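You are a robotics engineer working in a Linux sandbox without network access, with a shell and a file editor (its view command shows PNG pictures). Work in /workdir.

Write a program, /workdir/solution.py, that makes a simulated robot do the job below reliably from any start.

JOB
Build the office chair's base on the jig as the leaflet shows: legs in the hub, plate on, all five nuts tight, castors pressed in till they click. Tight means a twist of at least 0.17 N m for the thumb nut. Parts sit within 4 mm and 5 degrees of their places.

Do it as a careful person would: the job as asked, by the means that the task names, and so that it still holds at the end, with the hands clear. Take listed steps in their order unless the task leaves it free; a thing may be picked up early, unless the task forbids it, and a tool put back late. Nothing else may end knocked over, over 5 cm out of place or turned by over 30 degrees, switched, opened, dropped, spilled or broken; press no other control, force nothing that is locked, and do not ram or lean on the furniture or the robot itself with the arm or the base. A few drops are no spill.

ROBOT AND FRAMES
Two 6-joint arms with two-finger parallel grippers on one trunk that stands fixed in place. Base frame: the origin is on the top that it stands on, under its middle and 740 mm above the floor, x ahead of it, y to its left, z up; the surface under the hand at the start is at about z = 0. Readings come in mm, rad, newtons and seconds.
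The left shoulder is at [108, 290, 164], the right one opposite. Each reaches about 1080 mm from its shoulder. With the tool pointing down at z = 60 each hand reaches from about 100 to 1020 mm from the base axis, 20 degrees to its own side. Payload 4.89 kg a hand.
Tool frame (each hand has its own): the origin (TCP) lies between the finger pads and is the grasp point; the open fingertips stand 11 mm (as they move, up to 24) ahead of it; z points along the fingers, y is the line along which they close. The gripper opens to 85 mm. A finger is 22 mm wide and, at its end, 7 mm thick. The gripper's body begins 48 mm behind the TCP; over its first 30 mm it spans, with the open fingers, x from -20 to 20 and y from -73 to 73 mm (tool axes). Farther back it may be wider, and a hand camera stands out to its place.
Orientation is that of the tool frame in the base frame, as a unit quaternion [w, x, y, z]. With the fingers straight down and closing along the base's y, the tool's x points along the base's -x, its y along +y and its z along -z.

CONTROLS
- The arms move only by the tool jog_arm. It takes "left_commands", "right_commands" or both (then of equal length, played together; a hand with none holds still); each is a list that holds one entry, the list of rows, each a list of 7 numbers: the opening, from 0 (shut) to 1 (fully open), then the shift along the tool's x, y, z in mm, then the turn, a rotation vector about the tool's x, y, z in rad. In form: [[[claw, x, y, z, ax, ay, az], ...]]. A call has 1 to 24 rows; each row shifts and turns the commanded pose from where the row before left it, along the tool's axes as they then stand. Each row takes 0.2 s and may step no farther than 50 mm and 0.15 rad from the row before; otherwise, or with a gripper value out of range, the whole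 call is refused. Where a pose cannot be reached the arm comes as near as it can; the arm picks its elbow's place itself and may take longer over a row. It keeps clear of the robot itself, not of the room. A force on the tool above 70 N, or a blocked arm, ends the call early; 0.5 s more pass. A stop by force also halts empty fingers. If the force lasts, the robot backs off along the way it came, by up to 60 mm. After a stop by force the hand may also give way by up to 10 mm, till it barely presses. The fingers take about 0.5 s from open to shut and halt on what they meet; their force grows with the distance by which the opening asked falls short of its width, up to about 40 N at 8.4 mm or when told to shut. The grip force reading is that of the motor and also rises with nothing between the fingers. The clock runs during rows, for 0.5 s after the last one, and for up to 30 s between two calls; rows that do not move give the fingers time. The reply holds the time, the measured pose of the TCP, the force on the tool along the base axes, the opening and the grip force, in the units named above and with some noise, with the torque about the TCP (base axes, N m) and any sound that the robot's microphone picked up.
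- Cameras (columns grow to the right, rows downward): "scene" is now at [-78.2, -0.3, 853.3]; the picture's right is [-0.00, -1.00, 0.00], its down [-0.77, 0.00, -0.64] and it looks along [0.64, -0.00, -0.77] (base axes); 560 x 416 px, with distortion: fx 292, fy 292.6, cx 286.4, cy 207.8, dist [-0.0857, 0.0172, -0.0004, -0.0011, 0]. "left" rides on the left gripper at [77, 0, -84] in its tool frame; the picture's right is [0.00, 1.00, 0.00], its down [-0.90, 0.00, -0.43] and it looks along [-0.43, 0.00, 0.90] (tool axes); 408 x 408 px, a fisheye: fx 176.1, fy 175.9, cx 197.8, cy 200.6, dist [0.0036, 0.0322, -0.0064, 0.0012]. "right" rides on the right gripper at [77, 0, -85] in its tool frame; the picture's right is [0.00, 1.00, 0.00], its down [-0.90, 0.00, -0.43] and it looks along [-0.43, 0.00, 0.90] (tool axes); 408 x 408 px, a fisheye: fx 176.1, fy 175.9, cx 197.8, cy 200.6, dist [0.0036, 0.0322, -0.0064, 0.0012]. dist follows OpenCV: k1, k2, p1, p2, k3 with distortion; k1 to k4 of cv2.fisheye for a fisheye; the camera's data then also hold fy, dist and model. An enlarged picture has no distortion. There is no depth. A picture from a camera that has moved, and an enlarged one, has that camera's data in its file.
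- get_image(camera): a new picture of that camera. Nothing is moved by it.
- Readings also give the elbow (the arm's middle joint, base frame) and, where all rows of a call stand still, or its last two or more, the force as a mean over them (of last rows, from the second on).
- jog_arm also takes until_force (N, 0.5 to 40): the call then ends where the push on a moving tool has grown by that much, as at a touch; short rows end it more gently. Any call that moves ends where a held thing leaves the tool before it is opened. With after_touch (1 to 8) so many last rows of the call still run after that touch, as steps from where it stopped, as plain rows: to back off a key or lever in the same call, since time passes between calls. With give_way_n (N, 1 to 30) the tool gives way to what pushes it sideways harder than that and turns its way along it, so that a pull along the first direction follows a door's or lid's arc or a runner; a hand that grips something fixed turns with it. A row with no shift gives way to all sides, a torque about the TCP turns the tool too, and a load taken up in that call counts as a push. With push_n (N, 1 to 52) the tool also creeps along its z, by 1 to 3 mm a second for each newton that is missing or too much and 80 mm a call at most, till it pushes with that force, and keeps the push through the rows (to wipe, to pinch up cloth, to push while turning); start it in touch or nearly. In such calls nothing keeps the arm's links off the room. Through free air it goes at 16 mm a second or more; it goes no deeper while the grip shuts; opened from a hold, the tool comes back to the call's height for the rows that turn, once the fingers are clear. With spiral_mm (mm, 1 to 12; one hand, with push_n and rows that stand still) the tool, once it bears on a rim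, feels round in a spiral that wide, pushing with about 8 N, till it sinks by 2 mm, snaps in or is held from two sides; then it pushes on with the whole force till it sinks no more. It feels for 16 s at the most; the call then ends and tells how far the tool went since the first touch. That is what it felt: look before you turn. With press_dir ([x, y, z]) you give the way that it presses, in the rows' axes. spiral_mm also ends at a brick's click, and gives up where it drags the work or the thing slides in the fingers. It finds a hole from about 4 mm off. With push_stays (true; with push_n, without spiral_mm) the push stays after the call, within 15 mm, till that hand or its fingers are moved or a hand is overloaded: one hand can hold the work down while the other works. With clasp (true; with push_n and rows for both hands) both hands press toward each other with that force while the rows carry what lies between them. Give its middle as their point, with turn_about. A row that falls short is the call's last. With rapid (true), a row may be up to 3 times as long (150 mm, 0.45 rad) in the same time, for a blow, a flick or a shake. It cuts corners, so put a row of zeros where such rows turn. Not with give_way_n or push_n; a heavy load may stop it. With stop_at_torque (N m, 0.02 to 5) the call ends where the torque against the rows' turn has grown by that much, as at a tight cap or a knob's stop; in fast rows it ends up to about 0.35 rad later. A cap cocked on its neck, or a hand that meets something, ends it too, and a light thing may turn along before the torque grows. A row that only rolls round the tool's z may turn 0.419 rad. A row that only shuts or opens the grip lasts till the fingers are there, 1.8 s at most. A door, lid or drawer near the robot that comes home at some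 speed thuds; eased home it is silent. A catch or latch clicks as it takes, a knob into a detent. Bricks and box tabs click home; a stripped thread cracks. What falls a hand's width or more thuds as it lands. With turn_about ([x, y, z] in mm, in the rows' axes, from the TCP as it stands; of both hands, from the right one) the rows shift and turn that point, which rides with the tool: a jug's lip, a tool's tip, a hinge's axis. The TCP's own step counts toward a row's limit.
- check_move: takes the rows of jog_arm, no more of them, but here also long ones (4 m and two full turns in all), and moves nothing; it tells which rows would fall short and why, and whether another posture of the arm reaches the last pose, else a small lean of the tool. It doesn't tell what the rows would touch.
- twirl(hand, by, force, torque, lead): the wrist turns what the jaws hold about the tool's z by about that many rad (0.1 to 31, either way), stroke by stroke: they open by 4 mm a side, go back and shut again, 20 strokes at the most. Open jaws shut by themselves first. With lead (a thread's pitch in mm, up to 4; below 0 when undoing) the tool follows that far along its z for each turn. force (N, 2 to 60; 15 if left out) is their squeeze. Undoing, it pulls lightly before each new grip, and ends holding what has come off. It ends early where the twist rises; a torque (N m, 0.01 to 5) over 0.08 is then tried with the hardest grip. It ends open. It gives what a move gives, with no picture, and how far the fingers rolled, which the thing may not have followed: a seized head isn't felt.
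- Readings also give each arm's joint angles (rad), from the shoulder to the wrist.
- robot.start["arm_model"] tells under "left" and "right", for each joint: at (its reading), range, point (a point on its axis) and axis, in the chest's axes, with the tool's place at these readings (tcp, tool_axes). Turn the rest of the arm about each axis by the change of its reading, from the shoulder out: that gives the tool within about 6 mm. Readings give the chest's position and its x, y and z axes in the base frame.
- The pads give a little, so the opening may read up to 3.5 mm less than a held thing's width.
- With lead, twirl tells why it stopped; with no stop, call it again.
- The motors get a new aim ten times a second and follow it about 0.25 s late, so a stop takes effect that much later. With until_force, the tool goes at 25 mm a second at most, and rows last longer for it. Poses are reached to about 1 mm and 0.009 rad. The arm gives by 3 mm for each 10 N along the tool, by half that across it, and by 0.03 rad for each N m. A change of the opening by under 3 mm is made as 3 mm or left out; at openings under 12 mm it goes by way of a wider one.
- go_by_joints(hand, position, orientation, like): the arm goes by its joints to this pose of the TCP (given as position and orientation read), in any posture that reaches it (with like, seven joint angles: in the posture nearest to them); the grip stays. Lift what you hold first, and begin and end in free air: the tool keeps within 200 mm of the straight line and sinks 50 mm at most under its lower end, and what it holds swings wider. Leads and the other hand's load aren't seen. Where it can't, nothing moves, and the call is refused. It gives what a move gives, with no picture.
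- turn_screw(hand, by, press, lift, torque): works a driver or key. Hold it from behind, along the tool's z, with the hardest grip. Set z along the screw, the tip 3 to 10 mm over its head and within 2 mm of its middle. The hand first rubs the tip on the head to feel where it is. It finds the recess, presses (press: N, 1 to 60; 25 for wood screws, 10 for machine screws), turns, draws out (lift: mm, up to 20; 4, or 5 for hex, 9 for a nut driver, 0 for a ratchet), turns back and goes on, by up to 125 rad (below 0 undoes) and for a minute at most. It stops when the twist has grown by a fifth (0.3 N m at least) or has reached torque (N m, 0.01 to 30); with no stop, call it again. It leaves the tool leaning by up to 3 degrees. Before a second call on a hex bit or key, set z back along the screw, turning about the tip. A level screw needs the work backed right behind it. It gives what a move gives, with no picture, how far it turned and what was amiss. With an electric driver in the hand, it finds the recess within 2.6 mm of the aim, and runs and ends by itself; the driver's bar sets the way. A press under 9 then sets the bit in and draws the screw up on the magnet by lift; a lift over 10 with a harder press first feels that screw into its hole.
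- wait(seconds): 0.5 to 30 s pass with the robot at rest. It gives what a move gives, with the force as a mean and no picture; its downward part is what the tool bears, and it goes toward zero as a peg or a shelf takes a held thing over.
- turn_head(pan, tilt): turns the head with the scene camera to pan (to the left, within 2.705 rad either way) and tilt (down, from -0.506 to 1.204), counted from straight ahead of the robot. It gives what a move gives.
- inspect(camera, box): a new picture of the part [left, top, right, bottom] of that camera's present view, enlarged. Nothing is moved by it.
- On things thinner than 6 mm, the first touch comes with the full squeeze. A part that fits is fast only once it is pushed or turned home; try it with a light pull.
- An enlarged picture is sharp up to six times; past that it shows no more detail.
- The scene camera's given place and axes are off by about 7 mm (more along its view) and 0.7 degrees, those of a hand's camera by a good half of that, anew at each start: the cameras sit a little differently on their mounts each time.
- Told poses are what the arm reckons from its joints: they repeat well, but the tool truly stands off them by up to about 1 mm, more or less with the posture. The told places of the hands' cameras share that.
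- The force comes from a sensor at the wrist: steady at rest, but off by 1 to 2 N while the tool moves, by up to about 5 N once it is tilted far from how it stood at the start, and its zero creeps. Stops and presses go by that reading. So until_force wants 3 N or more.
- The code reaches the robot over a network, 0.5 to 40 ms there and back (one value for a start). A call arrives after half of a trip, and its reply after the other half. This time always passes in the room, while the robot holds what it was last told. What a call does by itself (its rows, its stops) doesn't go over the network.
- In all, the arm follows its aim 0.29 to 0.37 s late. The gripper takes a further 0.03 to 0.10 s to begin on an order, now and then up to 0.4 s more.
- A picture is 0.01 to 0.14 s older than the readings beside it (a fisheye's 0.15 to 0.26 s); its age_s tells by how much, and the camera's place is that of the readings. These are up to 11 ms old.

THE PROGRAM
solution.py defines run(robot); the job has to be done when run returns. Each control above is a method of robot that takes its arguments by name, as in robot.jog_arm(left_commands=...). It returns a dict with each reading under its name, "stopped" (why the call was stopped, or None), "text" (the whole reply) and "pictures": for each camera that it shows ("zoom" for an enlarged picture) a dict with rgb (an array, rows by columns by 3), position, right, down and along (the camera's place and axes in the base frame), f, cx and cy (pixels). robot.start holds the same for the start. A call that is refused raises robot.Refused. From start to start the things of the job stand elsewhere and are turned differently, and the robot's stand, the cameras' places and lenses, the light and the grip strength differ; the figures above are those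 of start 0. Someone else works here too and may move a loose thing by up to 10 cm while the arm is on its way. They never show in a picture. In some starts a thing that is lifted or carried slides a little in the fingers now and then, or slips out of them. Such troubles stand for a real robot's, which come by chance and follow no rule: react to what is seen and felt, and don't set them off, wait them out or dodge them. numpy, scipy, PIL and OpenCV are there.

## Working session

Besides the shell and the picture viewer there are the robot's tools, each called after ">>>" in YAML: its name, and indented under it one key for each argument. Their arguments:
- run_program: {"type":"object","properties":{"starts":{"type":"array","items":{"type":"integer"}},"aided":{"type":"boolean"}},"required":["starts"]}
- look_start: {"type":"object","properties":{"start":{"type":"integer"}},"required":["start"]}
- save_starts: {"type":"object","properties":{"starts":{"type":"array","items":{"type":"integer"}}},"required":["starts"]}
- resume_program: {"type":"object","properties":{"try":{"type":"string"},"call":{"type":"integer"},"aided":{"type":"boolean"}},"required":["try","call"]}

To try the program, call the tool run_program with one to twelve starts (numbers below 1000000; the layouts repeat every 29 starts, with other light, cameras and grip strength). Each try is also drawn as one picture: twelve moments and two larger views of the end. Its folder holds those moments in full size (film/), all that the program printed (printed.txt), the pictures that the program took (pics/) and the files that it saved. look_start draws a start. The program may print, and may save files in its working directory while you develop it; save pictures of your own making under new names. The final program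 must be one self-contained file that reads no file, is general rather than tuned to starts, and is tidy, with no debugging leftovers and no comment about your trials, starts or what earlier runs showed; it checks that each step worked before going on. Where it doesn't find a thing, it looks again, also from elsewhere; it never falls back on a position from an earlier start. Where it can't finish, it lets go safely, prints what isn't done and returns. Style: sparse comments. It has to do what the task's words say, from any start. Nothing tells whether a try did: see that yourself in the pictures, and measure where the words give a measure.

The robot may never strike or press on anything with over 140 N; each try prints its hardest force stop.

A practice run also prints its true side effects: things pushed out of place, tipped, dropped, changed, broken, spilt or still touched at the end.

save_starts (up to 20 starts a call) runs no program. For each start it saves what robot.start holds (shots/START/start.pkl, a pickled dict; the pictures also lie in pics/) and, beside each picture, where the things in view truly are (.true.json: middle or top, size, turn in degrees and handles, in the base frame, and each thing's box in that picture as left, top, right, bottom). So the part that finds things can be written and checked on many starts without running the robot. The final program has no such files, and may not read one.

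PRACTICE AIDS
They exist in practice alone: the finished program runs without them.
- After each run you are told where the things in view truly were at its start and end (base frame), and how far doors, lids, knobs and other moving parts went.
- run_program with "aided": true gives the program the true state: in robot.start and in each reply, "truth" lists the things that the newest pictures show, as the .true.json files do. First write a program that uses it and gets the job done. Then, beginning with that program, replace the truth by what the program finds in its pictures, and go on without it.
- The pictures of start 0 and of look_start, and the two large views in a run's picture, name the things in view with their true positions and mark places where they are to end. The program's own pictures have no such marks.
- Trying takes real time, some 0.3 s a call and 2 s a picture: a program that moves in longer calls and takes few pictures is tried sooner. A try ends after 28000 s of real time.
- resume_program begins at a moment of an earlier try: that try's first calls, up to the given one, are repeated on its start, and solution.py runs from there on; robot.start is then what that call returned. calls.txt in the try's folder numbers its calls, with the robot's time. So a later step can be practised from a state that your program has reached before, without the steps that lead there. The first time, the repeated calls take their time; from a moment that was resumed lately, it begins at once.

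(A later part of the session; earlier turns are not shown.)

```bash
cd /workdir/dev && for s in 8 9 5; do echo "--- $s"; awk '/== castor 1/{f=1} /== castor 2/{f=0} f' ../runs/039_start$s/log.txt | grep -v "recognise\|weigh" | cut -c1-250; done
```

```text
--- 8
== castor 1 call 401 t=1467.7 real 1370 missing [0, 0, 0, 0]
    study castor [404, 406] [-0.1 -0.5 -0.1  0.3  0.1  0.2] 0.88 175 | est-true [1.3 0.7 1.2] yaw -177.0 tilt 90
  take #406 left castor at [529.3 400.7  25.2] cost 9.0 w 53.5 g [15.2 34.8 43.3] ypr [ 54.5  45.2 134.8] to seat [918.3 -55.2  82.7] ypr [-0.1  0.   0. ]
    glance castor [408] [-0.4  0.1  0.   0.   0.1 -0. ] 0.89 77 | est-true [0.9 0.8 1.2] yaw -177.0 tilt 90
    grip #410 w=53.2 F=[0.6, -3.7, -1.3] T=[0.34, 0.17, -0.21]
   -> width 53.2
  swivel #410 
   -> False F [0.6, -3.7, -1.3] T [0.34, 0.17, -0.21]
  insert #411 
    fitted castor [415] [ 2.5 -2.1  0.9 -0.9 -0.5  1.6] 0.52 3 | est-true [ 0.2 -1.4  0.5] yaw 0.0 tilt 0
    fitted castor [415] [ 1.1  1.5  0.6 -1.3  0.1  0.3] 0.53 16 | est-true [ -0.1 -10.1  -1.8] yaw 0.0 tilt 0
    fitted castor [415] [-0.7  1.3 -0.6  0.9  2.5 -0.2] 0.48 4 | est-true [ -0.5 -19.3  -5.3] yaw 0.0 tilt 0
    fitted castor [415] [-0.1 -1.9  0.5 -1.7 -1.3 -1.9] 0.44 -4 | est-true [-0.1 -7.6 -3.9] yaw 0.0 tilt 0
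    fitted castor [415] [-0.2 -2.  -0.6  1.3 -2.  -1.1] 0.35 -26 | est-true [ -3.8 -21.1   1.2] yaw 0.0 tilt 0
    hover leg [415] [ 0.  -1.1  0.   0.   0.  -0. ] 0.92 43 | est-true [ 0.  -1.1  1.9] yaw 0.0 tilt 0
    #417 t=1509.2 jog_arm {'until_force': 5} p=[932.5, -19.4, 128.2] F=[-0.3, 0.4, -2.4] w=53.2 g=38.0 ['stopped in row 12 (left hand): TOUCH']
   -> depth [ 0.3 -1.1  2.6 -0.3 -0.2 -0.2]
    glance castor [420] [ 0.4  2.4  0.3  1.5  1.2 -0.8] 0.89 68 | est-true [0.9 1.1 1.7] yaw -2.0 tilt 0
  take #420 left castor at [938.9 -53.9 104.7] cost 18.1 w 53.5 g [12.7 29.4 47.6] ypr [-106.1  -25.7 -146.3] to table [918.9 -53.8  85.7] ypr [-0.1  0.   0. ]
    glance castor [423] [-0.6 -0.4 -0.2  0.4 -0.1 -1.4] 0.74 61 | est-true [0.3 0.7 1.4] yaw -2.0 tilt 0
    grip #425 w=52.9 F=[0.0, 1.8, -2.2] T=[-0.34, -0.14, -0.17]
   -> width 52.9
  press_home #425 
    #427 t=1527.7 jog_arm {'push_n': 16} p=[932.0, -23.7, 132.0] F=[-1.2, 4.7, 16.7] w=52.9 g=36.9 []
    #428 t=1529.5 jog_arm {'push_n': 20} p=[931.8, -23.8, 130.7] F=[-2.4, 4.4, 18.4] w=52.9 g=37.9 ['heard: snap']
    #429 t=1531.4 jog_arm {'push_n': 2} p=[931.7, -24.6, 131.3] F=[-3.1, 2.4, 1.8] w=52.9 g=36.9 []
--- 9
== castor 1 call 396 t=1463.9 real 1395 missing [0, 0, 0, 0]
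  make_room #396 cost 22.6
  slide_leaflet #396 
  take #396 left leaflet at [388.   15.7 131.5] 
    grip #399 w=2.8 F=[-2.8, -1.5, 0.8] T=[0.16, -0.23, 0.11]
   -> width 2.8
    find_leaflet leaflet [407, 411] [-4.   1.   0.1  0.1 -0.1  1. ] 0.76 45 [481.8 -11.7   0.2] ypr [ 6.9 -0.1  0.1]
    study castor [415, 417] [ 0.2 -0.  -1.2  0.1 -0.1 -0.4] 0.82 152 | est-true [1.1 0.3 0.8] yaw -141.0 tilt 90
  take #417 left castor at [410.1 523.3  24.8] cost 9.0 w 53.5 g [15.2 34.8 43.3] ypr [ 54.5  45.2 134.8] to seat [968.9  44.7  82.7] ypr [-0.1  0.   0. ]
    glance castor [419] [ 0.1  0.4 -0.  -0.   0.   0. ] 0.93 88 | est-true [1.2 0.6 0.8] yaw -141.0 tilt 90
    grip #421 w=53.2 F=[-1.2, -1.2, -0.2] T=[0.17, -0.12, 0.18]
   -> width 53.2
  swivel #421 
   -> False F [-1.2, -1.2, -0.2] T [0.17, -0.12, 0.18]
  insert #422 
    fitted castor [426] [2.9 0.2 1.6 0.1 0.4 1.1] 0.87 52 | est-true [-0.   1.1  0.1] yaw 1.0 tilt 0
    hover leg [426] [-1.3  1.6 -0.1  0.  -0.   0. ] 0.87 30 | est-true [0.3 1.5 1.8] yaw 0.0 tilt 0
    #428 t=1544.8 jog_arm {'until_force': 5} p=[980.1, 81.4, 126.4] F=[-2.1, -2.5, 0.0] w=53.2 g=44.1 ['stopped in row 12 (left hand): TOUCH']
   -> depth [-1.8  2.   2.1  0.   0.3 -0.1]
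    glance castor [431] [-0.   0.3  0.3  0.3  0.3  0.1] 0.86 66 | est-true [0.1 0.9 1. ] yaw -1.0 tilt 0
  take #431 left castor at [987.1  46.9 104. ] cost 18.1 w 53.5 g [12.7 29.4 47.6] ypr [-106.1  -25.7 -146.3] to table [967.1  47.   85. ] ypr [-0.1  0.   0. ]
    glance castor [434] [-0.4 -0.6 -0.   0.1  0.  -0.5] 0.81 79 | est-true [-0.2  0.3  0.9] yaw -1.0 tilt 0
    grip #436 w=52.8 F=[-2.5, -1.6, -0.8] T=[0.15, -0.32, 0.36]
   -> width 52.8
  press_home #436 
    #438 t=1563.5 jog_arm {'push_n': 16} p=[980.1, 75.8, 131.6] F=[-4.6, -0.6, 16.5] w=52.8 g=43.9 []
    #439 t=1565.4 jog_arm {'push_n': 20} p=[980.1, 75.8, 131.4] F=[-4.9, -0.1, 19.7] w=52.8 g=43.6 []
    #440 t=1567.3 jog_arm {'push_n': 24} p=[979.7, 76.4, 130.2] F=[-6.0, 0.5, 23.1] w=52.8 g=43.6 ['heard: snap']
    #441 t=1569.2 jog_arm {'push_n': 2} p=[979.8, 75.5, 130.5] F=[-3.9, 0.0, 1.8] w=52.8 g=43.7 []
--- 5
== castor 1 call 373 t=1359.5 real 1299 missing [0, 0, 0, 0]
    study castor [376, 378] [ 0.9  0.3 -1.4  0.5 -0.4  0.1] 0.85 165 | est-true [-1.   0.5  0.5] yaw -90.0 tilt 90
  take #378 left castor at [681.  527.5  24.5] cost 9.1 w 53.5 g [15.2 34.8 43.3] ypr [-125.5  -45.2 -134.8] to seat [917.7 -55.6  82.7] ypr [-0.1  0.   0. ]
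    glance castor [380] [ 0.1 -0.   0.2  0.1 -0.2 -0.4] 0.92 112 | est-true [-0.9  0.5  0.7] yaw -90.0 tilt 90
    grip #382 w=53.2 F=[1.6, -1.2, 4.8] T=[0.26, 0.5, 0.01]
   -> width 53.2
  swivel #382 
   -> False F [1.6, -1.2, 4.8] T [0.26, 0.5, 0.01]
  insert #383 
    fitted castor [387] [ 0.9 -0.7  2.  -0.2 -0.5 -0.5] 0.76 62 | est-true [-1.3  1.6  1. ] yaw 0.0 tilt 1
    hover leg [387] [-1.9  1.2 -0.  -0.  -0.   0.1] 0.91 25 | est-true [-1.4  1.7  1.8] yaw 0.0 tilt 0
    #389 t=1397.7 jog_arm {'until_force': 5} p=[930.0, -19.2, 126.6] F=[1.8, -1.3, 5.2] w=53.2 g=50.1 ['stopped in row 13 (left hand): TOUCH']
   -> depth [-2.2  1.   2.4 -0.   0.3  0. ]
    glance castor [392] [ 0.   0.2 -0.4  0.2  0.   0.2] 0.85 93 | est-true [-1.3  1.6  0.6] yaw 0.0 tilt 0
  take #392 left castor at [935.7 -54.4 103.6] cost 18.1 w 53.5 g [12.7 29.4 47.6] ypr [-106.1  -25.7 -146.3] to table [915.7 -54.4  84.6] ypr [-0.1  0.   0. ]
    glance castor [394] [-0.1 -0.6  0.1 -0.   0.1  0.2] 0.84 86 | est-true [-1.3  1.1  0.7] yaw 0.0 tilt 0
    grip #396 w=52.9 F=[2.4, -1.0, 5.2] T=[0.24, 0.37, -0.1]
   -> width 52.9
  press_home #396 
    #398 t=1410.8 jog_arm {'push_n': 16} p=[928.8, -25.4, 131.9] F=[1.2, -0.7, 15.0] w=52.9 g=50.2 []
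    #399 t=1412.6 jog_arm {'push_n': 20} p=[928.7, -25.0, 131.1] F=[0.2, 2.7, 20.0] w=52.9 g=49.8 []
    #400 t=1414.5 jog_arm {'push_n': 24} p=[928.2, -24.8, 130.7] F=[0.1, 2.0, 23.6] w=52.9 g=49.6 ['heard: snap']
    #401 t=1416.3 jog_arm {'push_n': 2} p=[928.4, -24.9, 133.8] F=[3.2, 0.8, 1.5] w=48.8 g=49.3 []
```

```bash
cd /workdir/dev; ls; wc -l src/*.py; cat src/h_job.py
```

```text
build.py
cal.py
cal10L.npy
cal10R.npy
e1.py
e10.py
e11.py
e12.py
e13.py
e14.py
e2.py
e3.py
e30.py
e31.py
e4.py
e5.py
e6.py
e7.py
e8.py
e9.py
ed.py
f1.py
f2.py
f3.py
geo.py
hooks.py
leaflets.pkl
lf.py
lib.py
mk_layouts.py
mont.py
notwirl.py
nutlog.py
o1.txt
o2.txt
s1.py
s2.py
s3.py
s4.py
s5.py
shapes_fit.py
sideposes.pkl
src
src_v1
src_v2
src_v3
src_v4
src_v5
src_v6
t1.py
t10.py
t11.py
t12.py
t13.py
t14.py
t15.py
t16.py
t17.py
t18.py
t19.py
t2.py
t20.py
t21.py
t22.py
t23.py
t24.py
t25.py
t26.py
t27.py
t28.py
t29.py
t3.py
t30.py
t31.py
t32.py
t33.py
t34.py
t35.py
t4.py
t5.py
t6.py
t7.py
t8.py
t9.py
x0.py
x1.py
x2.py
x3.py
x4.py
x5.py
   81 src/a_geometry.py
  103 src/b_shapes.py
  134 src/c_models.py
  198 src/d_vision.py
  293 src/e_arm.py
  235 src/f_bench.py
  117 src/g_grasps.py
  572 src/h_job.py
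 1733 total


# ---------------------------------------------------------------- handling

# entry: the height over its seat at which a part first meets it; play: the height from which it may be let go;
# focus, radius: what to look at while it is held; twins: turns of it that look nearly alike
Joint = namedtuple("Joint", "entry play focus radius twins", defaults=[[np.eye(4)]])
JOINTS = {LEG: Joint(39, 3.5, (60, 0, -15), 85), PLATE: Joint(10, 3.5, (0, 0, -5), 90), CASTOR: Joint(22, 10, (8, 0, 10), 68),
          NUT: Joint(2, 5, (0, 0, 0), 50, [turn("z", angle) for angle in (0, -15, 15)])}
THREAD = 5.3
TORQUE = 0.26
PULL = 7.0
SEARCH = ((2.6, 60), (5.0, 36))


def name(thing):
    return KINDS[thing.shape].name if thing.shape in KINDS else "leaflet"


def seated(shape, pose, goal):
    step, play = untwist(inv(goal) @ pose), JOINTS[shape].play
    return norm(step[:2]) < play and -7 < step[2] < play and np.degrees(norm(step[3:])) < 5 + 200 / shape.radius


class Hands:
    """Looks at, takes, fits and lets go of single things."""

    def __init__(self, robot):
        self.bench = Bench(robot)

    def look_at(self, point, distance):
        """Surveys the bench around a point with whichever camera gets there."""
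        nearer = self.bench.nearer_arm(point)
        for arm in (nearer, nearer.other):
            if arm.regard(point, distance):
                return self.bench.survey(arm)

    def study(self, arm, thing):
        """Measures a loose thing from two sides; tells whether it is still there."""
        bench, kind = self.bench, KINDS[thing.shape]
        arm = next((arm for arm in (arm, arm.other) if arm.regard(thing.centre, kind.distance)), None)
        if arm is None:
            raise Trouble(f"no camera can be brought to the {kind.name}")
        bench.survey(arm)
        if thing not in bench.things:
            return False
        pictures = [arm.picture(thing.centre, thing.shape.radius + 12)]
        if arm.regard(thing.centre, kind.distance, 30, unlike=pictures[0].eye):
            pictures.append(arm.picture(thing.centre, thing.shape.radius + 12))
        scenery = bench.around(thing)
        thing.pose, share, _ = likeliest([fit(thing.shape, thing.pose, pictures, (5, 5, 3, 5, 5, 10), scenery=scenery),
                                          bench.recognise(kind, thing.centre, pictures, scenery)])
        if share < SURE:
            bench.things.remove(thing)
        elif thing.shape is CASTOR:
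            self.stand_up(thing)
        return share >= SURE

    def stand_up(self, castor):
        """A castor whose axle is where a socket would hold it stands upright in that socket."""
        for fifth in FIFTHS:
            socket = self.bench.hub.pose @ fifth @ SOCKET
            pose = socket @ turn("z", heading(inv(socket) @ castor.pose))
            offset = carry(castor.pose, AXLE) - carry(pose, AXLE)
            if norm(offset) < 10 and lean(castor.pose) < 20:
                castor.pose = shift(*offset) @ pose

    def glance(self, arm, thing, slack=(1.5, 1.5, 0.1, 0.3, 0.3, 1)):
        """Measures the thing in one picture, with this slack across and along the line of sight; tells whether it is there."""
        picture, scenery = arm.picture(thing.centre, thing.shape.radius + 12), self.bench.around(thing)
        sight = frame(thing.centre, Rotation.align_vectors([unit(thing.centre - picture.eye)], [[0, 0, 1]])[0].as_matrix())
        found = fit(thing.shape, thing.pose, [picture], slack, (3, 1.5, 0.8), scenery, sight)
        if found.share < 0.6:
            found = likeliest([found] + [fit(thing.shape, thing.pose @ twin, [picture], np.maximum(slack, (4, 4, 1, 2, 2, 5)),
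                                             (7, 5, 3, 1.5, 0.8), scenery, sight) for twin in JOINTS[thing.shape].twins])
        if found.share >= SURE:
            thing.pose = found.pose
        return found.share >= SURE

    def approach(self, arm, thing, grasp):
        """Brings the open fingers round the thing, after a last look at where it is."""
        arm.claw, tool = (grasp.width + PLAY) / 85, thing.pose @ grasp.pose
        arm.travel(tool @ shift(z=-BACK))
        if thing.shape in KINDS and not self.glance(arm, thing):
            raise Trouble(f"the {name(thing)} is no longer where it was")
        if arm.line(frame((thing.pose @ grasp.pose)[:3, 3], tool[:3, :3]), stride=5, rest=1, until_force=8):
            arm.back_off()
            raise Trouble(f"the fingers met something by the {name(thing)}")

    def take(self, arm, thing, grasp):
        self.approach(arm, thing, grasp)
        arm.grip(0)
        arm.load, arm.hold, arm.grasp = thing, inv(grasp.pose), grasp
        if thing.shape in KINDS and abs(arm.width - grasp.width) > 5:
            arm.let_go()
            raise Trouble(f"the fingers did not close well on the {name(thing)}")

    def lift(self, arm):
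        """Raises the load, after drawing it out from under whatever overhangs it."""
        things, load = without(self.bench.things, arm.load), placed(arm.hold, arm.load.shape.skin())
        start = shift(z=3) @ arm.aim
        asides = [turn("z", angle) @ shift(way) @ turn("z", -angle) for way in (15, 30, 50) for angle in range(0, 360, 30)]
        ways = [[*between(start, aside @ start, np.linspace(0, 1, 6)), *(shift(z=z) @ aside @ start for z in np.linspace(7, BACK - 3, 6))]
                for aside in [np.eye(4), *asides]]
        way = next((way for way in ways if arm.clearance(np.array(way), arm.width, things, load, most=5.0).min() > -2), ways[0])
        if (way is not ways[0] and arm.jog(way[:6], until_force=14) or arm.line(way[-1], stride=5, until_force=14)) and arm.holding:
            thing = arm.let_go()
            raise Trouble(f"the {name(thing)} is caught")
        arm.check_load()

    def measure_hold(self, arm):
        """Finds how the part sits in the fingers, where it may have slid; gives the picture."""
        arm.check_load()
        thing, joint, tool = arm.load, JOINTS[arm.load.shape], arm.pose
        if thing.shape is CASTOR and arm.width < arm.grasp.width - 1.7:
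            raise Trouble("the castor has rolled between the fingers")
        picture = arm.picture(carry(tool @ arm.hold, joint.focus), joint.radius)
        pads = tool @ shift(z=fingertip(arm.width) - 12)

        def fitted(pose, slack):
            return likeliest(fit(thing.shape, pose @ twin, [picture], (1.5, 0.8, *slack), (3, 1.5, 0.8), pivot=pads) for twin in joint.twins)

        found = fitted(tool @ arm.hold, (0.5, 1, 0.3, 5) if thing.shape is NUT else (1.5, 1, thing.shape.radius / 50, 1.5))
        if found.share < 0.65:
            slid = [pads @ shift(x, 0, z) @ turn("y", angle) @ inv(pads) @ tool @ arm.hold
                    for x, z, angle in itertools.product(range(-18, 19, 3), range(-9, 25, 3), range(-24, 25, 4))]
            slid = likeliest(fitted(pose, (1.5, 3, 4, 3)) for pose in search(thing.shape, slid, [picture], 0, 2.5))
            found = slid if slid.share > found.share + 0.12 else found
        if found.share < 0.4:
            raise Trouble(f"the {name(thing)} does not show clearly in the fingers")
        thing.pose, arm.hold = found.pose, inv(tool) @ found.pose
        return picture

    def hover(self, arm, place, height):
        """Holds the part over the place; gives the place as the hand's camera sees it."""
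        for _ in range(3):
            before = arm.hold
            arm.travel(shift(z=height) @ place.pose @ inv(arm.hold))
            picture = self.measure_hold(arm)
            if np.max(np.divide(apart(before, arm.hold), (5, 6))) < 1:
                break
            grasp = Grasp(inv(arm.hold), arm.width, 0)
            if awkwardness(arm, [place.pose], [grasp], without(self.bench.things, arm.load)).min() == np.inf:
                raise Trouble(f"the {name(arm.load)} has slid too far in the fingers")
        base = place.base
        if base is None:
            return place.pose
        scenery = [thing for thing in self.bench.around() if thing.shape is not base.shape]
        pose, _, evidence = fit(base.shape, base.pose, [picture], (1.5, 1.5, 0.1, 0.05, 0.05, 0.3), (3, 1.5, 0.8), scenery,
                                shift(*carry(place.pose, JOINTS[arm.load.shape].focus)))
        return pose @ inv(base.pose) @ place.pose if evidence > 15 else place.pose

    def set_down(self, arm, place):
        goal = self.hover(arm, place, 30) @ inv(arm.hold)
        arm.line(shift(z=-8) @ goal, stride=3, until_force=4)

    def insert(self, arm, place):
        """Lowers the held part into its seat and feels for the way in where it bears on the rim."""
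        entry, play, *_ = JOINTS[arm.load.shape]

        def height():
            arm.check_load()
            return (inv(goal) @ arm.pose @ arm.hold)[2, 3]

        for _ in range(3):
            goal = self.hover(arm, place, entry + 16)
            arm.line(shift(z=entry + 5) @ goal @ inv(arm.hold), rest=1)
            arm.line(shift(z=-3) @ goal @ inv(arm.hold), stride=2.5, until_force=5)
            if height() > play:
                arm.press(10, spiral_mm=4)
                self.measure_hold(arm)
            if height() <= play:
                return
            arm.line(shift(z=entry + 16 - height()) @ arm.aim, stride=5)
        raise Trouble(f"the {name(arm.load)} does not go into its seat")

    def carry_to(self, arm, thing, grasp, place):
        self.take(arm, thing, grasp)
        if not (thing.shape is CASTOR and self.swivel(arm, place)):
            self.lift(arm)
            if place.base is None:
                self.set_down(arm, place)
            elif thing.shape is NUT:
                self.start_thread(arm, place)
            else:
                self.insert(arm, place)
        arm.let_go()

    def swivel(self, arm, place):
        """Turns the held castor to the place, if it stands in that socket already and the hand has room."""
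        pose, things = arm.aim @ arm.hold, without(self.bench.things, arm.load)
        angle = heading(inv(pose) @ place.pose)
        for whole in (angle, angle - 360 * np.sign(angle)) * bool(seated(CASTOR, pose @ turn("z", angle), place.pose)):
            turns = about(pose[:3, 3], (turn("z", part) for part in np.linspace(0, whole, int(abs(whole) / 7) + 2)))
            poses = np.array(turns) @ arm.aim
            if abs(np.diff(arm.solve(poses)[0], axis=0)).max() < 0.4 and arm.clearance(poses, arm.width, things).min() > 1:
                arm.jog(poses[1:], rest=1, give_way_n=4)
                return True
        return False

    def holds_fast(self, arm, free):
        """Tries the part that the hand presses on with a light pull; free is what the hand weighed before."""
        arm.line(shift(z=PULL) @ arm.aim, stride=1.5)
        fast = arm.weigh() < free - 2.5
        if fast:
            arm.line(shift(z=-PULL / 2) @ arm.aim, rest=1)
        return fast

    def start_thread(self, arm, place):
        """Turns the held nut back and forth under a light push, here and round about, until the thread has caught."""
        things, goal = without(self.bench.things, arm.load), self.hover(arm, place, 18)
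        asides = np.vstack([np.zeros(3), *(circle((0, 0, 0), "z", radius, np.arange(0, 360, step))[0] for radius, step in SEARCH)])
        for aside in asides:
            arm.line(shift(*aside) @ shift(z=6) @ goal @ inv(arm.hold))
            free = arm.weigh()
            arm.line(shift(z=-10) @ arm.aim, stride=1, until_force=3)
            nut = arm.aim @ arm.hold
            for pace in (6, 4, 2):
                poses = np.array([nut @ turn("z", pace * k) @ inv(arm.hold) for k in (1, 2, 1, 0, -1, -2, -3)])
                if arm.clearance(np.vstack([poses, poses[-1:] @ shift(z=-BACK / 2)]), arm.width + PLAY, things).min() > 0:
                    break
            arm.press(6, poses)
            arm.check_load()
            if self.holds_fast(arm, free):
                return
        arm.line(shift(z=18) @ arm.aim)
        raise Trouble("the thumb nut does not catch the thread")

    def press_home(self, arm):
        """Presses the held castor ever harder, until it has clicked or the fingers slip; tells whether it is fast."""
        bench, top, free = self.bench, arm.pose[2, 3], arm.weigh()
        for force in range(16, 53, 4):
            arm.press(force)
            if bench.clicked or arm.pose[2, 3] < top - 15:
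                break
        arm.press(2)
        return bench.clicked or self.holds_fast(arm, free)

    def twirl(self, arm, angle):
        """Turns the nut between the fingers until it resists or has made this angle; gives why it stopped."""
        rolled, stopped = 0.0, None
        while not stopped and rolled < abs(angle) - 1:
            reply = self.bench.call("twirl", hand=arm.side, by=float(np.sign(angle) * min(31, abs(angle) - rolled)),
                                    lead=float(np.sign(angle)), torque=TORQUE if angle > 0 else 2 * TORQUE)
            rolled, stopped = rolled + max(abs(reply.get("fingers rolled", 0)), 1), reply["stopped"]
        arm.aim = arm.pose
        arm.grip(24 + PLAY)
        arm.back_off()
        return stopped or ""

    def tighten(self, nut, seat):
        """Runs the nut down its stud to the torque, and sees that it has come down on the plate."""
        bench = self.bench
        nut.pose = seat @ shift(z=np.clip((inv(seat) @ nut.pose)[2, 3], 0, THREAD)) @ turn("z", heading(inv(seat) @ nut.pose))
        grasps = [grasp for grasp in GRASPS[NUT] if lean(grasp.pose) > 179 and grasp.cost < 1]
        costs = [awkwardness(arm, [nut.pose], grasps, without(bench.things, nut))[0]
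                 + norm(arm.solve(nut.pose @ np.array([grasp.pose for grasp in grasps]))[0] - arm.joints, axis=1) / 4
                 for arm in bench.arms]
        k, g = np.unravel_index(np.argmin(costs), np.shape(costs))
        if costs[k][g] == np.inf:
            raise Trouble("no hand gets straight over the thumb nut")
        arm = bench.arms[k]
        self.approach(arm, nut, grasps[g])
        above = nut.pose @ grasps[g].pose @ shift(z=-BACK)
        stopped = self.twirl(arm, 2 * np.pi * (THREAD + 2.5))
        arm.travel(above)
< truncated lines 367-393 >
... leaflet.pose, shift(z=4) @ goal, goal):
            if arm.line(pose @ grasp.pose, stride=5, until_force=8):
                break
        arm.let_go()
        self.measure_leaflet()
        if apart(leaflet.pose, goal)[0] > 15:
            raise Trouble("the leaflet did not slide to where it should")


# ---------------------------------------------------------------- the job

SWIVEL_COST = 40.0
ATTEMPTS = 12


class Job(Hands):
    def __init__(self, robot):
        super().__init__(robot)
        self.dislikes, self.move, self.leaflet_home = Counter(), None, None
        self.steps = [("finding the jig", self.get_bearings)]
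        self.steps += [(f"leg {n}", self.fit_leg, FIFTHS[k]) for n, k in enumerate((1, 2, 0, 3, 4), 1)]
        self.steps += [("clamp plate", self.fit_plate)]
        self.steps += [(f"thumb nut {n}", self.fit_nut, FIFTHS[k]) for n, k in enumerate((0, 2, 4, 1, 3), 1)]
        self.steps += [(f"castor {n}", self.fit_castor, FIFTHS[k]) for n, k in enumerate((0, 4, 1, 3, 2), 1)]

    def get_bearings(self):
        bench = self.bench
        bench.find_jig()
        self.measure_leaflet()
        for arm in bench.arms:
            bench.calibrate(arm)
        self.measure_leaflet()
        self.leaflet_home = bench.leaflet.pose
        for x, y in ((-30, -400), (-20, 170), (-200, 380), (100, 400)):
            self.look_at(carry(bench.jig.pose, (x, y, 0)), 380)
        self.look_for(KINDS.values(), carry(bench.jig.pose, (0, -400 if bench.missing(LEGS) else 400, 0)))

    def look_for(self, kinds, point):
        """Goes over the table, outward from a point, until no part of these kinds is missing."""
        bench = self.bench
        spots = sorted(carry(bench.jig.pose, box((-330, -90, 150), range(-480, 481, 240), [0])), key=lambda spot: norm(spot - point))
        while spots and any(bench.missing(kind) for kind in kinds):
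            self.look_at(spots.pop(0), 280)

    def fit_leg(self, fifth):
        self.mount(LEGS, [Place(self.bench.hub.pose @ fifth, self.bench.hub)]).loose = False

    def fit_plate(self):
        self.mount(PLATES, [Place(self.bench.hub.pose @ fifth, self.bench.hub) for fifth in FIFTHS]).loose = False

    def fit_nut(self, fifth):
        hub = self.bench.hub.pose
        seat = hub @ fifth @ STUD @ shift(z=3)
        nut = self.mount(NUTS, [Place(seat @ shift(z=THREAD) @ turn("z", angle), Thing(PLATE, hub)) for angle in range(0, 360, 15)])
        self.tighten(nut, seat)
        nut.loose = False

    def fit_castor(self, fifth):
        """The wheels trail outward as the leaflet draws them, unless no arm can set them so."""
        bench, leg = self.bench, Thing(LEG, self.bench.hub.pose @ fifth)
        castor = self.mount(CASTORS, [Place(leg.pose @ SOCKET @ turn("z", angle), leg, SWIVEL_COST * (angle != 0))
                                      for angle in range(0, 360, 30)])
        # A grip on the wheels' flat faces squares the castor up, and it presses hardest.
        others = Counter({(arm, grasp): 10 for arm in bench.arms for grasp in GRASPS[CASTOR] if grasp.width != FLATS})
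        seat = Place(castor.pose)
        self.move = cost, _, arm, grasp, _ = plan(bench.arms, bench.things, [castor], [seat], [], self.dislikes + others)
        if cost == np.inf:
            raise Trouble("no hand gets at the castor to press it")
        self.take(arm, castor, grasp)
        clicked = self.press_home(arm)
        arm.let_go()
        castor.pose, castor.loose, bench.clicked = seat.pose, not clicked, False
        if not clicked:
            self.dislikes += others
            raise Trouble("the castor did not click")

    def mount(self, kind, goals):
        """Brings a part of this kind to one of the goals, by as many moves as that takes."""
        for _ in range(10):
            move = self.next_move(kind, goals)
            if move is None:
                continue
            _, thing, arm, grasp, place = self.move = move
            final = any(place is goal for goal in goals)
            if not (final and seated(kind.shape, thing.pose, place.pose)):
                self.carry_to(arm, thing, grasp, place)
                if not final:
                    continue
                seen = self.glance(arm, thing, (3, 3, 1.5, 1.5, 1.5, 20 if kind is NUTS else 3))
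                place = min(goals, key=lambda goal: apart(goal.pose, thing.pose)[1])
                if not (seen and seated(kind.shape, thing.pose, place.pose)):
                    raise Trouble(f"the {kind.name} does not lie in its seat")
            thing.pose = shift(*(thing.centre - carry(place.pose, thing.shape.centre))) @ place.pose
            return thing
        raise Trouble(f"no {kind.name} could be brought to its seat")

    def next_move(self, kind, goals):
        """A move of a freshly measured part; None where the bench had to be changed or seen anew first."""
        bench, future = self.bench, Thing(kind.shape, goals[0].pose)
        hindering = [thing for thing in bench.loose() if self.crowds(thing, future)]
        hindering += [thing for thing in bench.loose() if thing not in hindering and self.shuts_in(thing, future)]
        parts = [thing for thing in hindering if thing.shape is kind.shape][:1] or bench.loose(kind)
        if not parts:
            self.look_for([kind], goals[0].pose[:3, 3])
            if not bench.loose(kind):
                raise Trouble(f"a {kind.name} is missing")
            return None
        for thing in hindering:
            if thing not in parts:
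                return self.put_aside(thing)
        move = self.best_move(bench.things, parts, goals)
        if move.cost > 2.5 * REGRASP_COST and self.make_room(move, parts, goals):
            return None
        if move.cost == np.inf:
            for thing in parts:
                self.study(bench.nearer_arm(thing.centre), thing)
            raise Trouble(f"there is no way to take a {kind.name} to its seat")
        if not self.study(move.arm, move.thing):
            return None
        there = [goal for goal in goals if seated(kind.shape, move.thing.pose, goal.pose) and goal.cost < move.cost + 1]
        move = self.best_move(bench.things, [move.thing], there or goals)
        return move if move.cost < np.inf else None

    def best_move(self, things, parts, goals):
        move = plan(self.bench.arms, things, parts, goals, [], self.dislikes)
        if move.cost < REGRASP_COST + 2:
            return move
        stops = self.open_places(parts[0], on_board=parts[0].shape is NUT) + self.free_sockets(parts, goals[0])
        return plan(self.bench.arms, things, parts, goals, stops, self.dislikes)

    def crowds(self, thing, other):
        """Whether the thing is in the other's way or under it."""
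        return min(gap(placed(shift(z=z) @ thing.pose, thing.shape.skin()), [other]).min() for z in (0, 15, 30, 45)) < 6

    def shuts_in(self, thing, other):
        """Whether the thing would be much harder to take with the other beside it."""
        if gap(placed(thing.pose, thing.shape.skin()), [other], 130).min() > 120:
            return False
        grasps, fixed = GRASPS[thing.shape], [each for each in self.bench.things if not each.loose]
        now, later = (min(np.min(awkwardness(arm, [thing.pose], grasps, things) + [grasp.cost for grasp in grasps])
                          for arm in self.bench.arms) for things in (fixed, [*fixed, other]))
        return later > max(now + 3, 6)

    def open_places(self, thing, at_need=None, on_board=False):
        """Ways to lay the thing steadily, or at need with this side up, on the open table or on the board between the legs."""
        bench, radius = self.bench, thing.shape.radius
        things = bench.around(thing) + [Thing(LEG, bench.hub.pose @ fifth) for fifth in FIFTHS]
        points = carry(bench.jig.pose, box(np.arange(radius - 195, 265 - radius, 25), np.arange(radius - 560, 610 - radius, 25), [0]))
        room = np.min([gap(np.c_[points + (0, 0, z), 0 * points[:, 0]], things, radius + 70) for z in (6, 40, 75)], axis=0) - radius
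        spots = []
        for spacing, k in itertools.product((180, 45), np.argsort(norm(points - thing.centre, axis=1) / 15 - room)):
            if len(spots) < 3 and room[k] > 10 and all(norm(points[k] - spot) > spacing for spot in spots):
                spots.append(points[k])
        for fifth in FIFTHS * on_board:
            point = carry(bench.jig.pose @ fifth, (-170, 0, 12))
            if all(norm(other.centre - point) > other.shape.radius + radius + 20 for other in without(bench.loose(), thing)):
                spots.append(point)
        kind = KINDS[thing.shape]
        rests = [resting(thing.shape, up) for up in kind.ups[:kind.steady]]
        rests = [(rest, (carry(rest, thing.shape.centre)[2] / 60) ** 2) for rest in rests]
        if at_need is not None:
            rests.append((resting(thing.shape, at_need), 8))
        return [Place(shift(*spot) @ turn("z", angle) @ rest, cost=0.3 * rank + cost)
                for rank, spot in enumerate(spots) for rest, cost in rests for angle in range(0, 360, 30 if kind is LEGS else 60)]

    def free_sockets(self, parts, goal):
        """Sockets in which a castor can be taken anew; in the goal's own it has only to be swivelled."""
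        bench = self.bench
        taken = [thing.pose[:3, 3] for thing in bench.things if thing.shape is CASTOR and [thing] != parts]
        legs = [Thing(LEG, bench.hub.pose @ fifth) for fifth in FIFTHS if parts[0].shape is CASTOR]
        return [Place(leg.pose @ SOCKET @ turn("z", angle), leg, -2.0 if apart(leg.pose @ SOCKET, goal.pose)[0] < 30 else 2.0)
                for leg in legs for angle in range(0, 360, 30) if all(norm(point - (leg.pose @ SOCKET)[:3, 3]) > 30 for point in taken)]

    def put_aside(self, thing):
        bench = self.bench
        if self.study(bench.nearer_arm(thing.centre), thing):
            places = self.open_places(thing, thing.pose[2, :3])
            move = plan(bench.arms, bench.things, [thing], places, [], self.dislikes) if places else None
            if move is None or move.cost == np.inf:
                raise Trouble(f"a {name(thing)} has to be moved but cannot be taken")
            self.move = move
            self.carry_to(move.arm, thing, move.grasp, move.place)

    def in_the_way(self, goal):
        """The things that the leaflet would run into if it were slid to the goal."""
        leaflet = self.bench.leaflet
        swept = placed(between(leaflet.pose, goal, np.linspace(0, 1, 12)), np.c_[LEAFLET.edges[:, :3], 0 * LEAFLET.edges[:, 0]])
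        return [thing for thing in self.bench.around(leaflet)
                if gap(swept.reshape(-1, 4), [thing]).min() < min(5, gap(swept[0], [thing]).min() - 1)]

    def move_leaflet(self, goal):
        for thing in self.in_the_way(goal):
            if thing in self.bench.loose():
                self.put_aside(thing)
        self.slide_leaflet(goal)

    def make_room(self, move, parts, goals):
        """Slides the leaflet aside or moves a neighbour away where that makes the job much easier."""
        bench = self.bench
        others = without(bench.things, bench.leaflet)
        least, best, best_pose = self.best_move(others, parts, goals).cost, move.cost - REGRASP_COST, None
        for x, y in sorted(itertools.product((0, -25), range(-200, 201, 40)), key=lambda step: abs(step[1]) - 9 * step[0]):
            if best < least + 2 or least == np.inf or x and best_pose is not None:
                break
            pose = shift(*bench.jig.pose[:3, :2] @ (x, y)) @ self.leaflet_home
            met = self.in_the_way(pose)
            if all(thing.loose for thing in met) and self.leaflet_move(pose).cost < np.inf:
                cost = self.best_move([*others, Thing(LEAFLET, pose)], parts, goals).cost + 3 * len(met)
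                if cost < best - 1:
                    best, best_pose = cost, pose
        if best_pose is not None:
            self.move_leaflet(best_pose)
            return True
        if move.cost == np.inf:
            points = np.array([goals[0].pose[:3, 3], *(part.centre for part in parts)])
            neighbours = [thing for thing in bench.loose() if thing not in parts]
            for thing in sorted(neighbours, key=lambda thing: norm(points - thing.centre, axis=1).min())[:4]:
                if self.best_move(without(bench.things, thing), parts, goals).cost < np.inf:
                    self.put_aside(thing)
                    return True
        return False

    def lay_down(self, arm):
        """Lays what the hand holds on an open place, or lowers it where it is if it gets to none."""
        places = self.open_places(arm.load, -arm.hold[2, :3])
        costs = awkwardness(arm, [place.pose for place in places], [Grasp(inv(arm.hold), arm.width, 0)],
                            without(self.bench.things, arm.load))[:, 0] + [place.cost for place in places]
        with contextlib.suppress(Trouble):
            if costs.min() < np.inf:
                arm.line(shift(z=25) @ arm.aim, stride=5, until_force=14)
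                arm.travel(shift(z=35) @ places[np.argmin(costs)].pose @ inv(arm.hold))
        if arm.holding:
            arm.line(shift(z=-arm.aim[2, 3]) @ arm.aim, stride=3, until_force=4)
            arm.let_go()

    def recover(self):
        """Empties the hands and looks again at where the trouble was."""
        bench, move, self.move = self.bench, self.move, None
        for arm in bench.arms:
            if arm.load is bench.leaflet:
                arm.let_go()
            elif arm.holding:
                self.lay_down(arm)
            if arm.load is not None:
                bench.things.remove(arm.load)
                arm.load = None
        if move:
            self.dislikes[move.arm, move.grasp] += 2
            point = move.arm.pose[:3, 3] * (1, 1, 0)
            self.look_at(point, 300)
            self.look_for([kind for kind in KINDS.values() if kind.shape is move.thing.shape], point)

    def attempt(self, label, action, *arguments):
        for _ in range(ATTEMPTS):
            try:
                self.recover()
                action(*arguments)
                self.dislikes, self.move = Counter(), None
                return True
            except (Trouble, ValueError, IndexError, cv2.error) as trouble:
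                print(f"{label}: {trouble}")
        return False

    def tidy_up(self):
        bench = self.bench
        if self.leaflet_home is not None and apart(bench.leaflet.pose, self.leaflet_home)[0] > 15:
            self.move_leaflet(self.leaflet_home)
        for arm in bench.arms:
            arm.claw = 1.0
            arm.make_way()


def run(robot):
    job = Job(robot)
    steps = job.steps
    while steps and job.attempt(*steps[0]):
        steps.pop(0)
    if not job.attempt("tidying up", job.tidy_up):
        steps.append(("tidying up",))
    print("Not done: " + ", ".join(step[0] for step in steps) if steps else "The base is built.")
```

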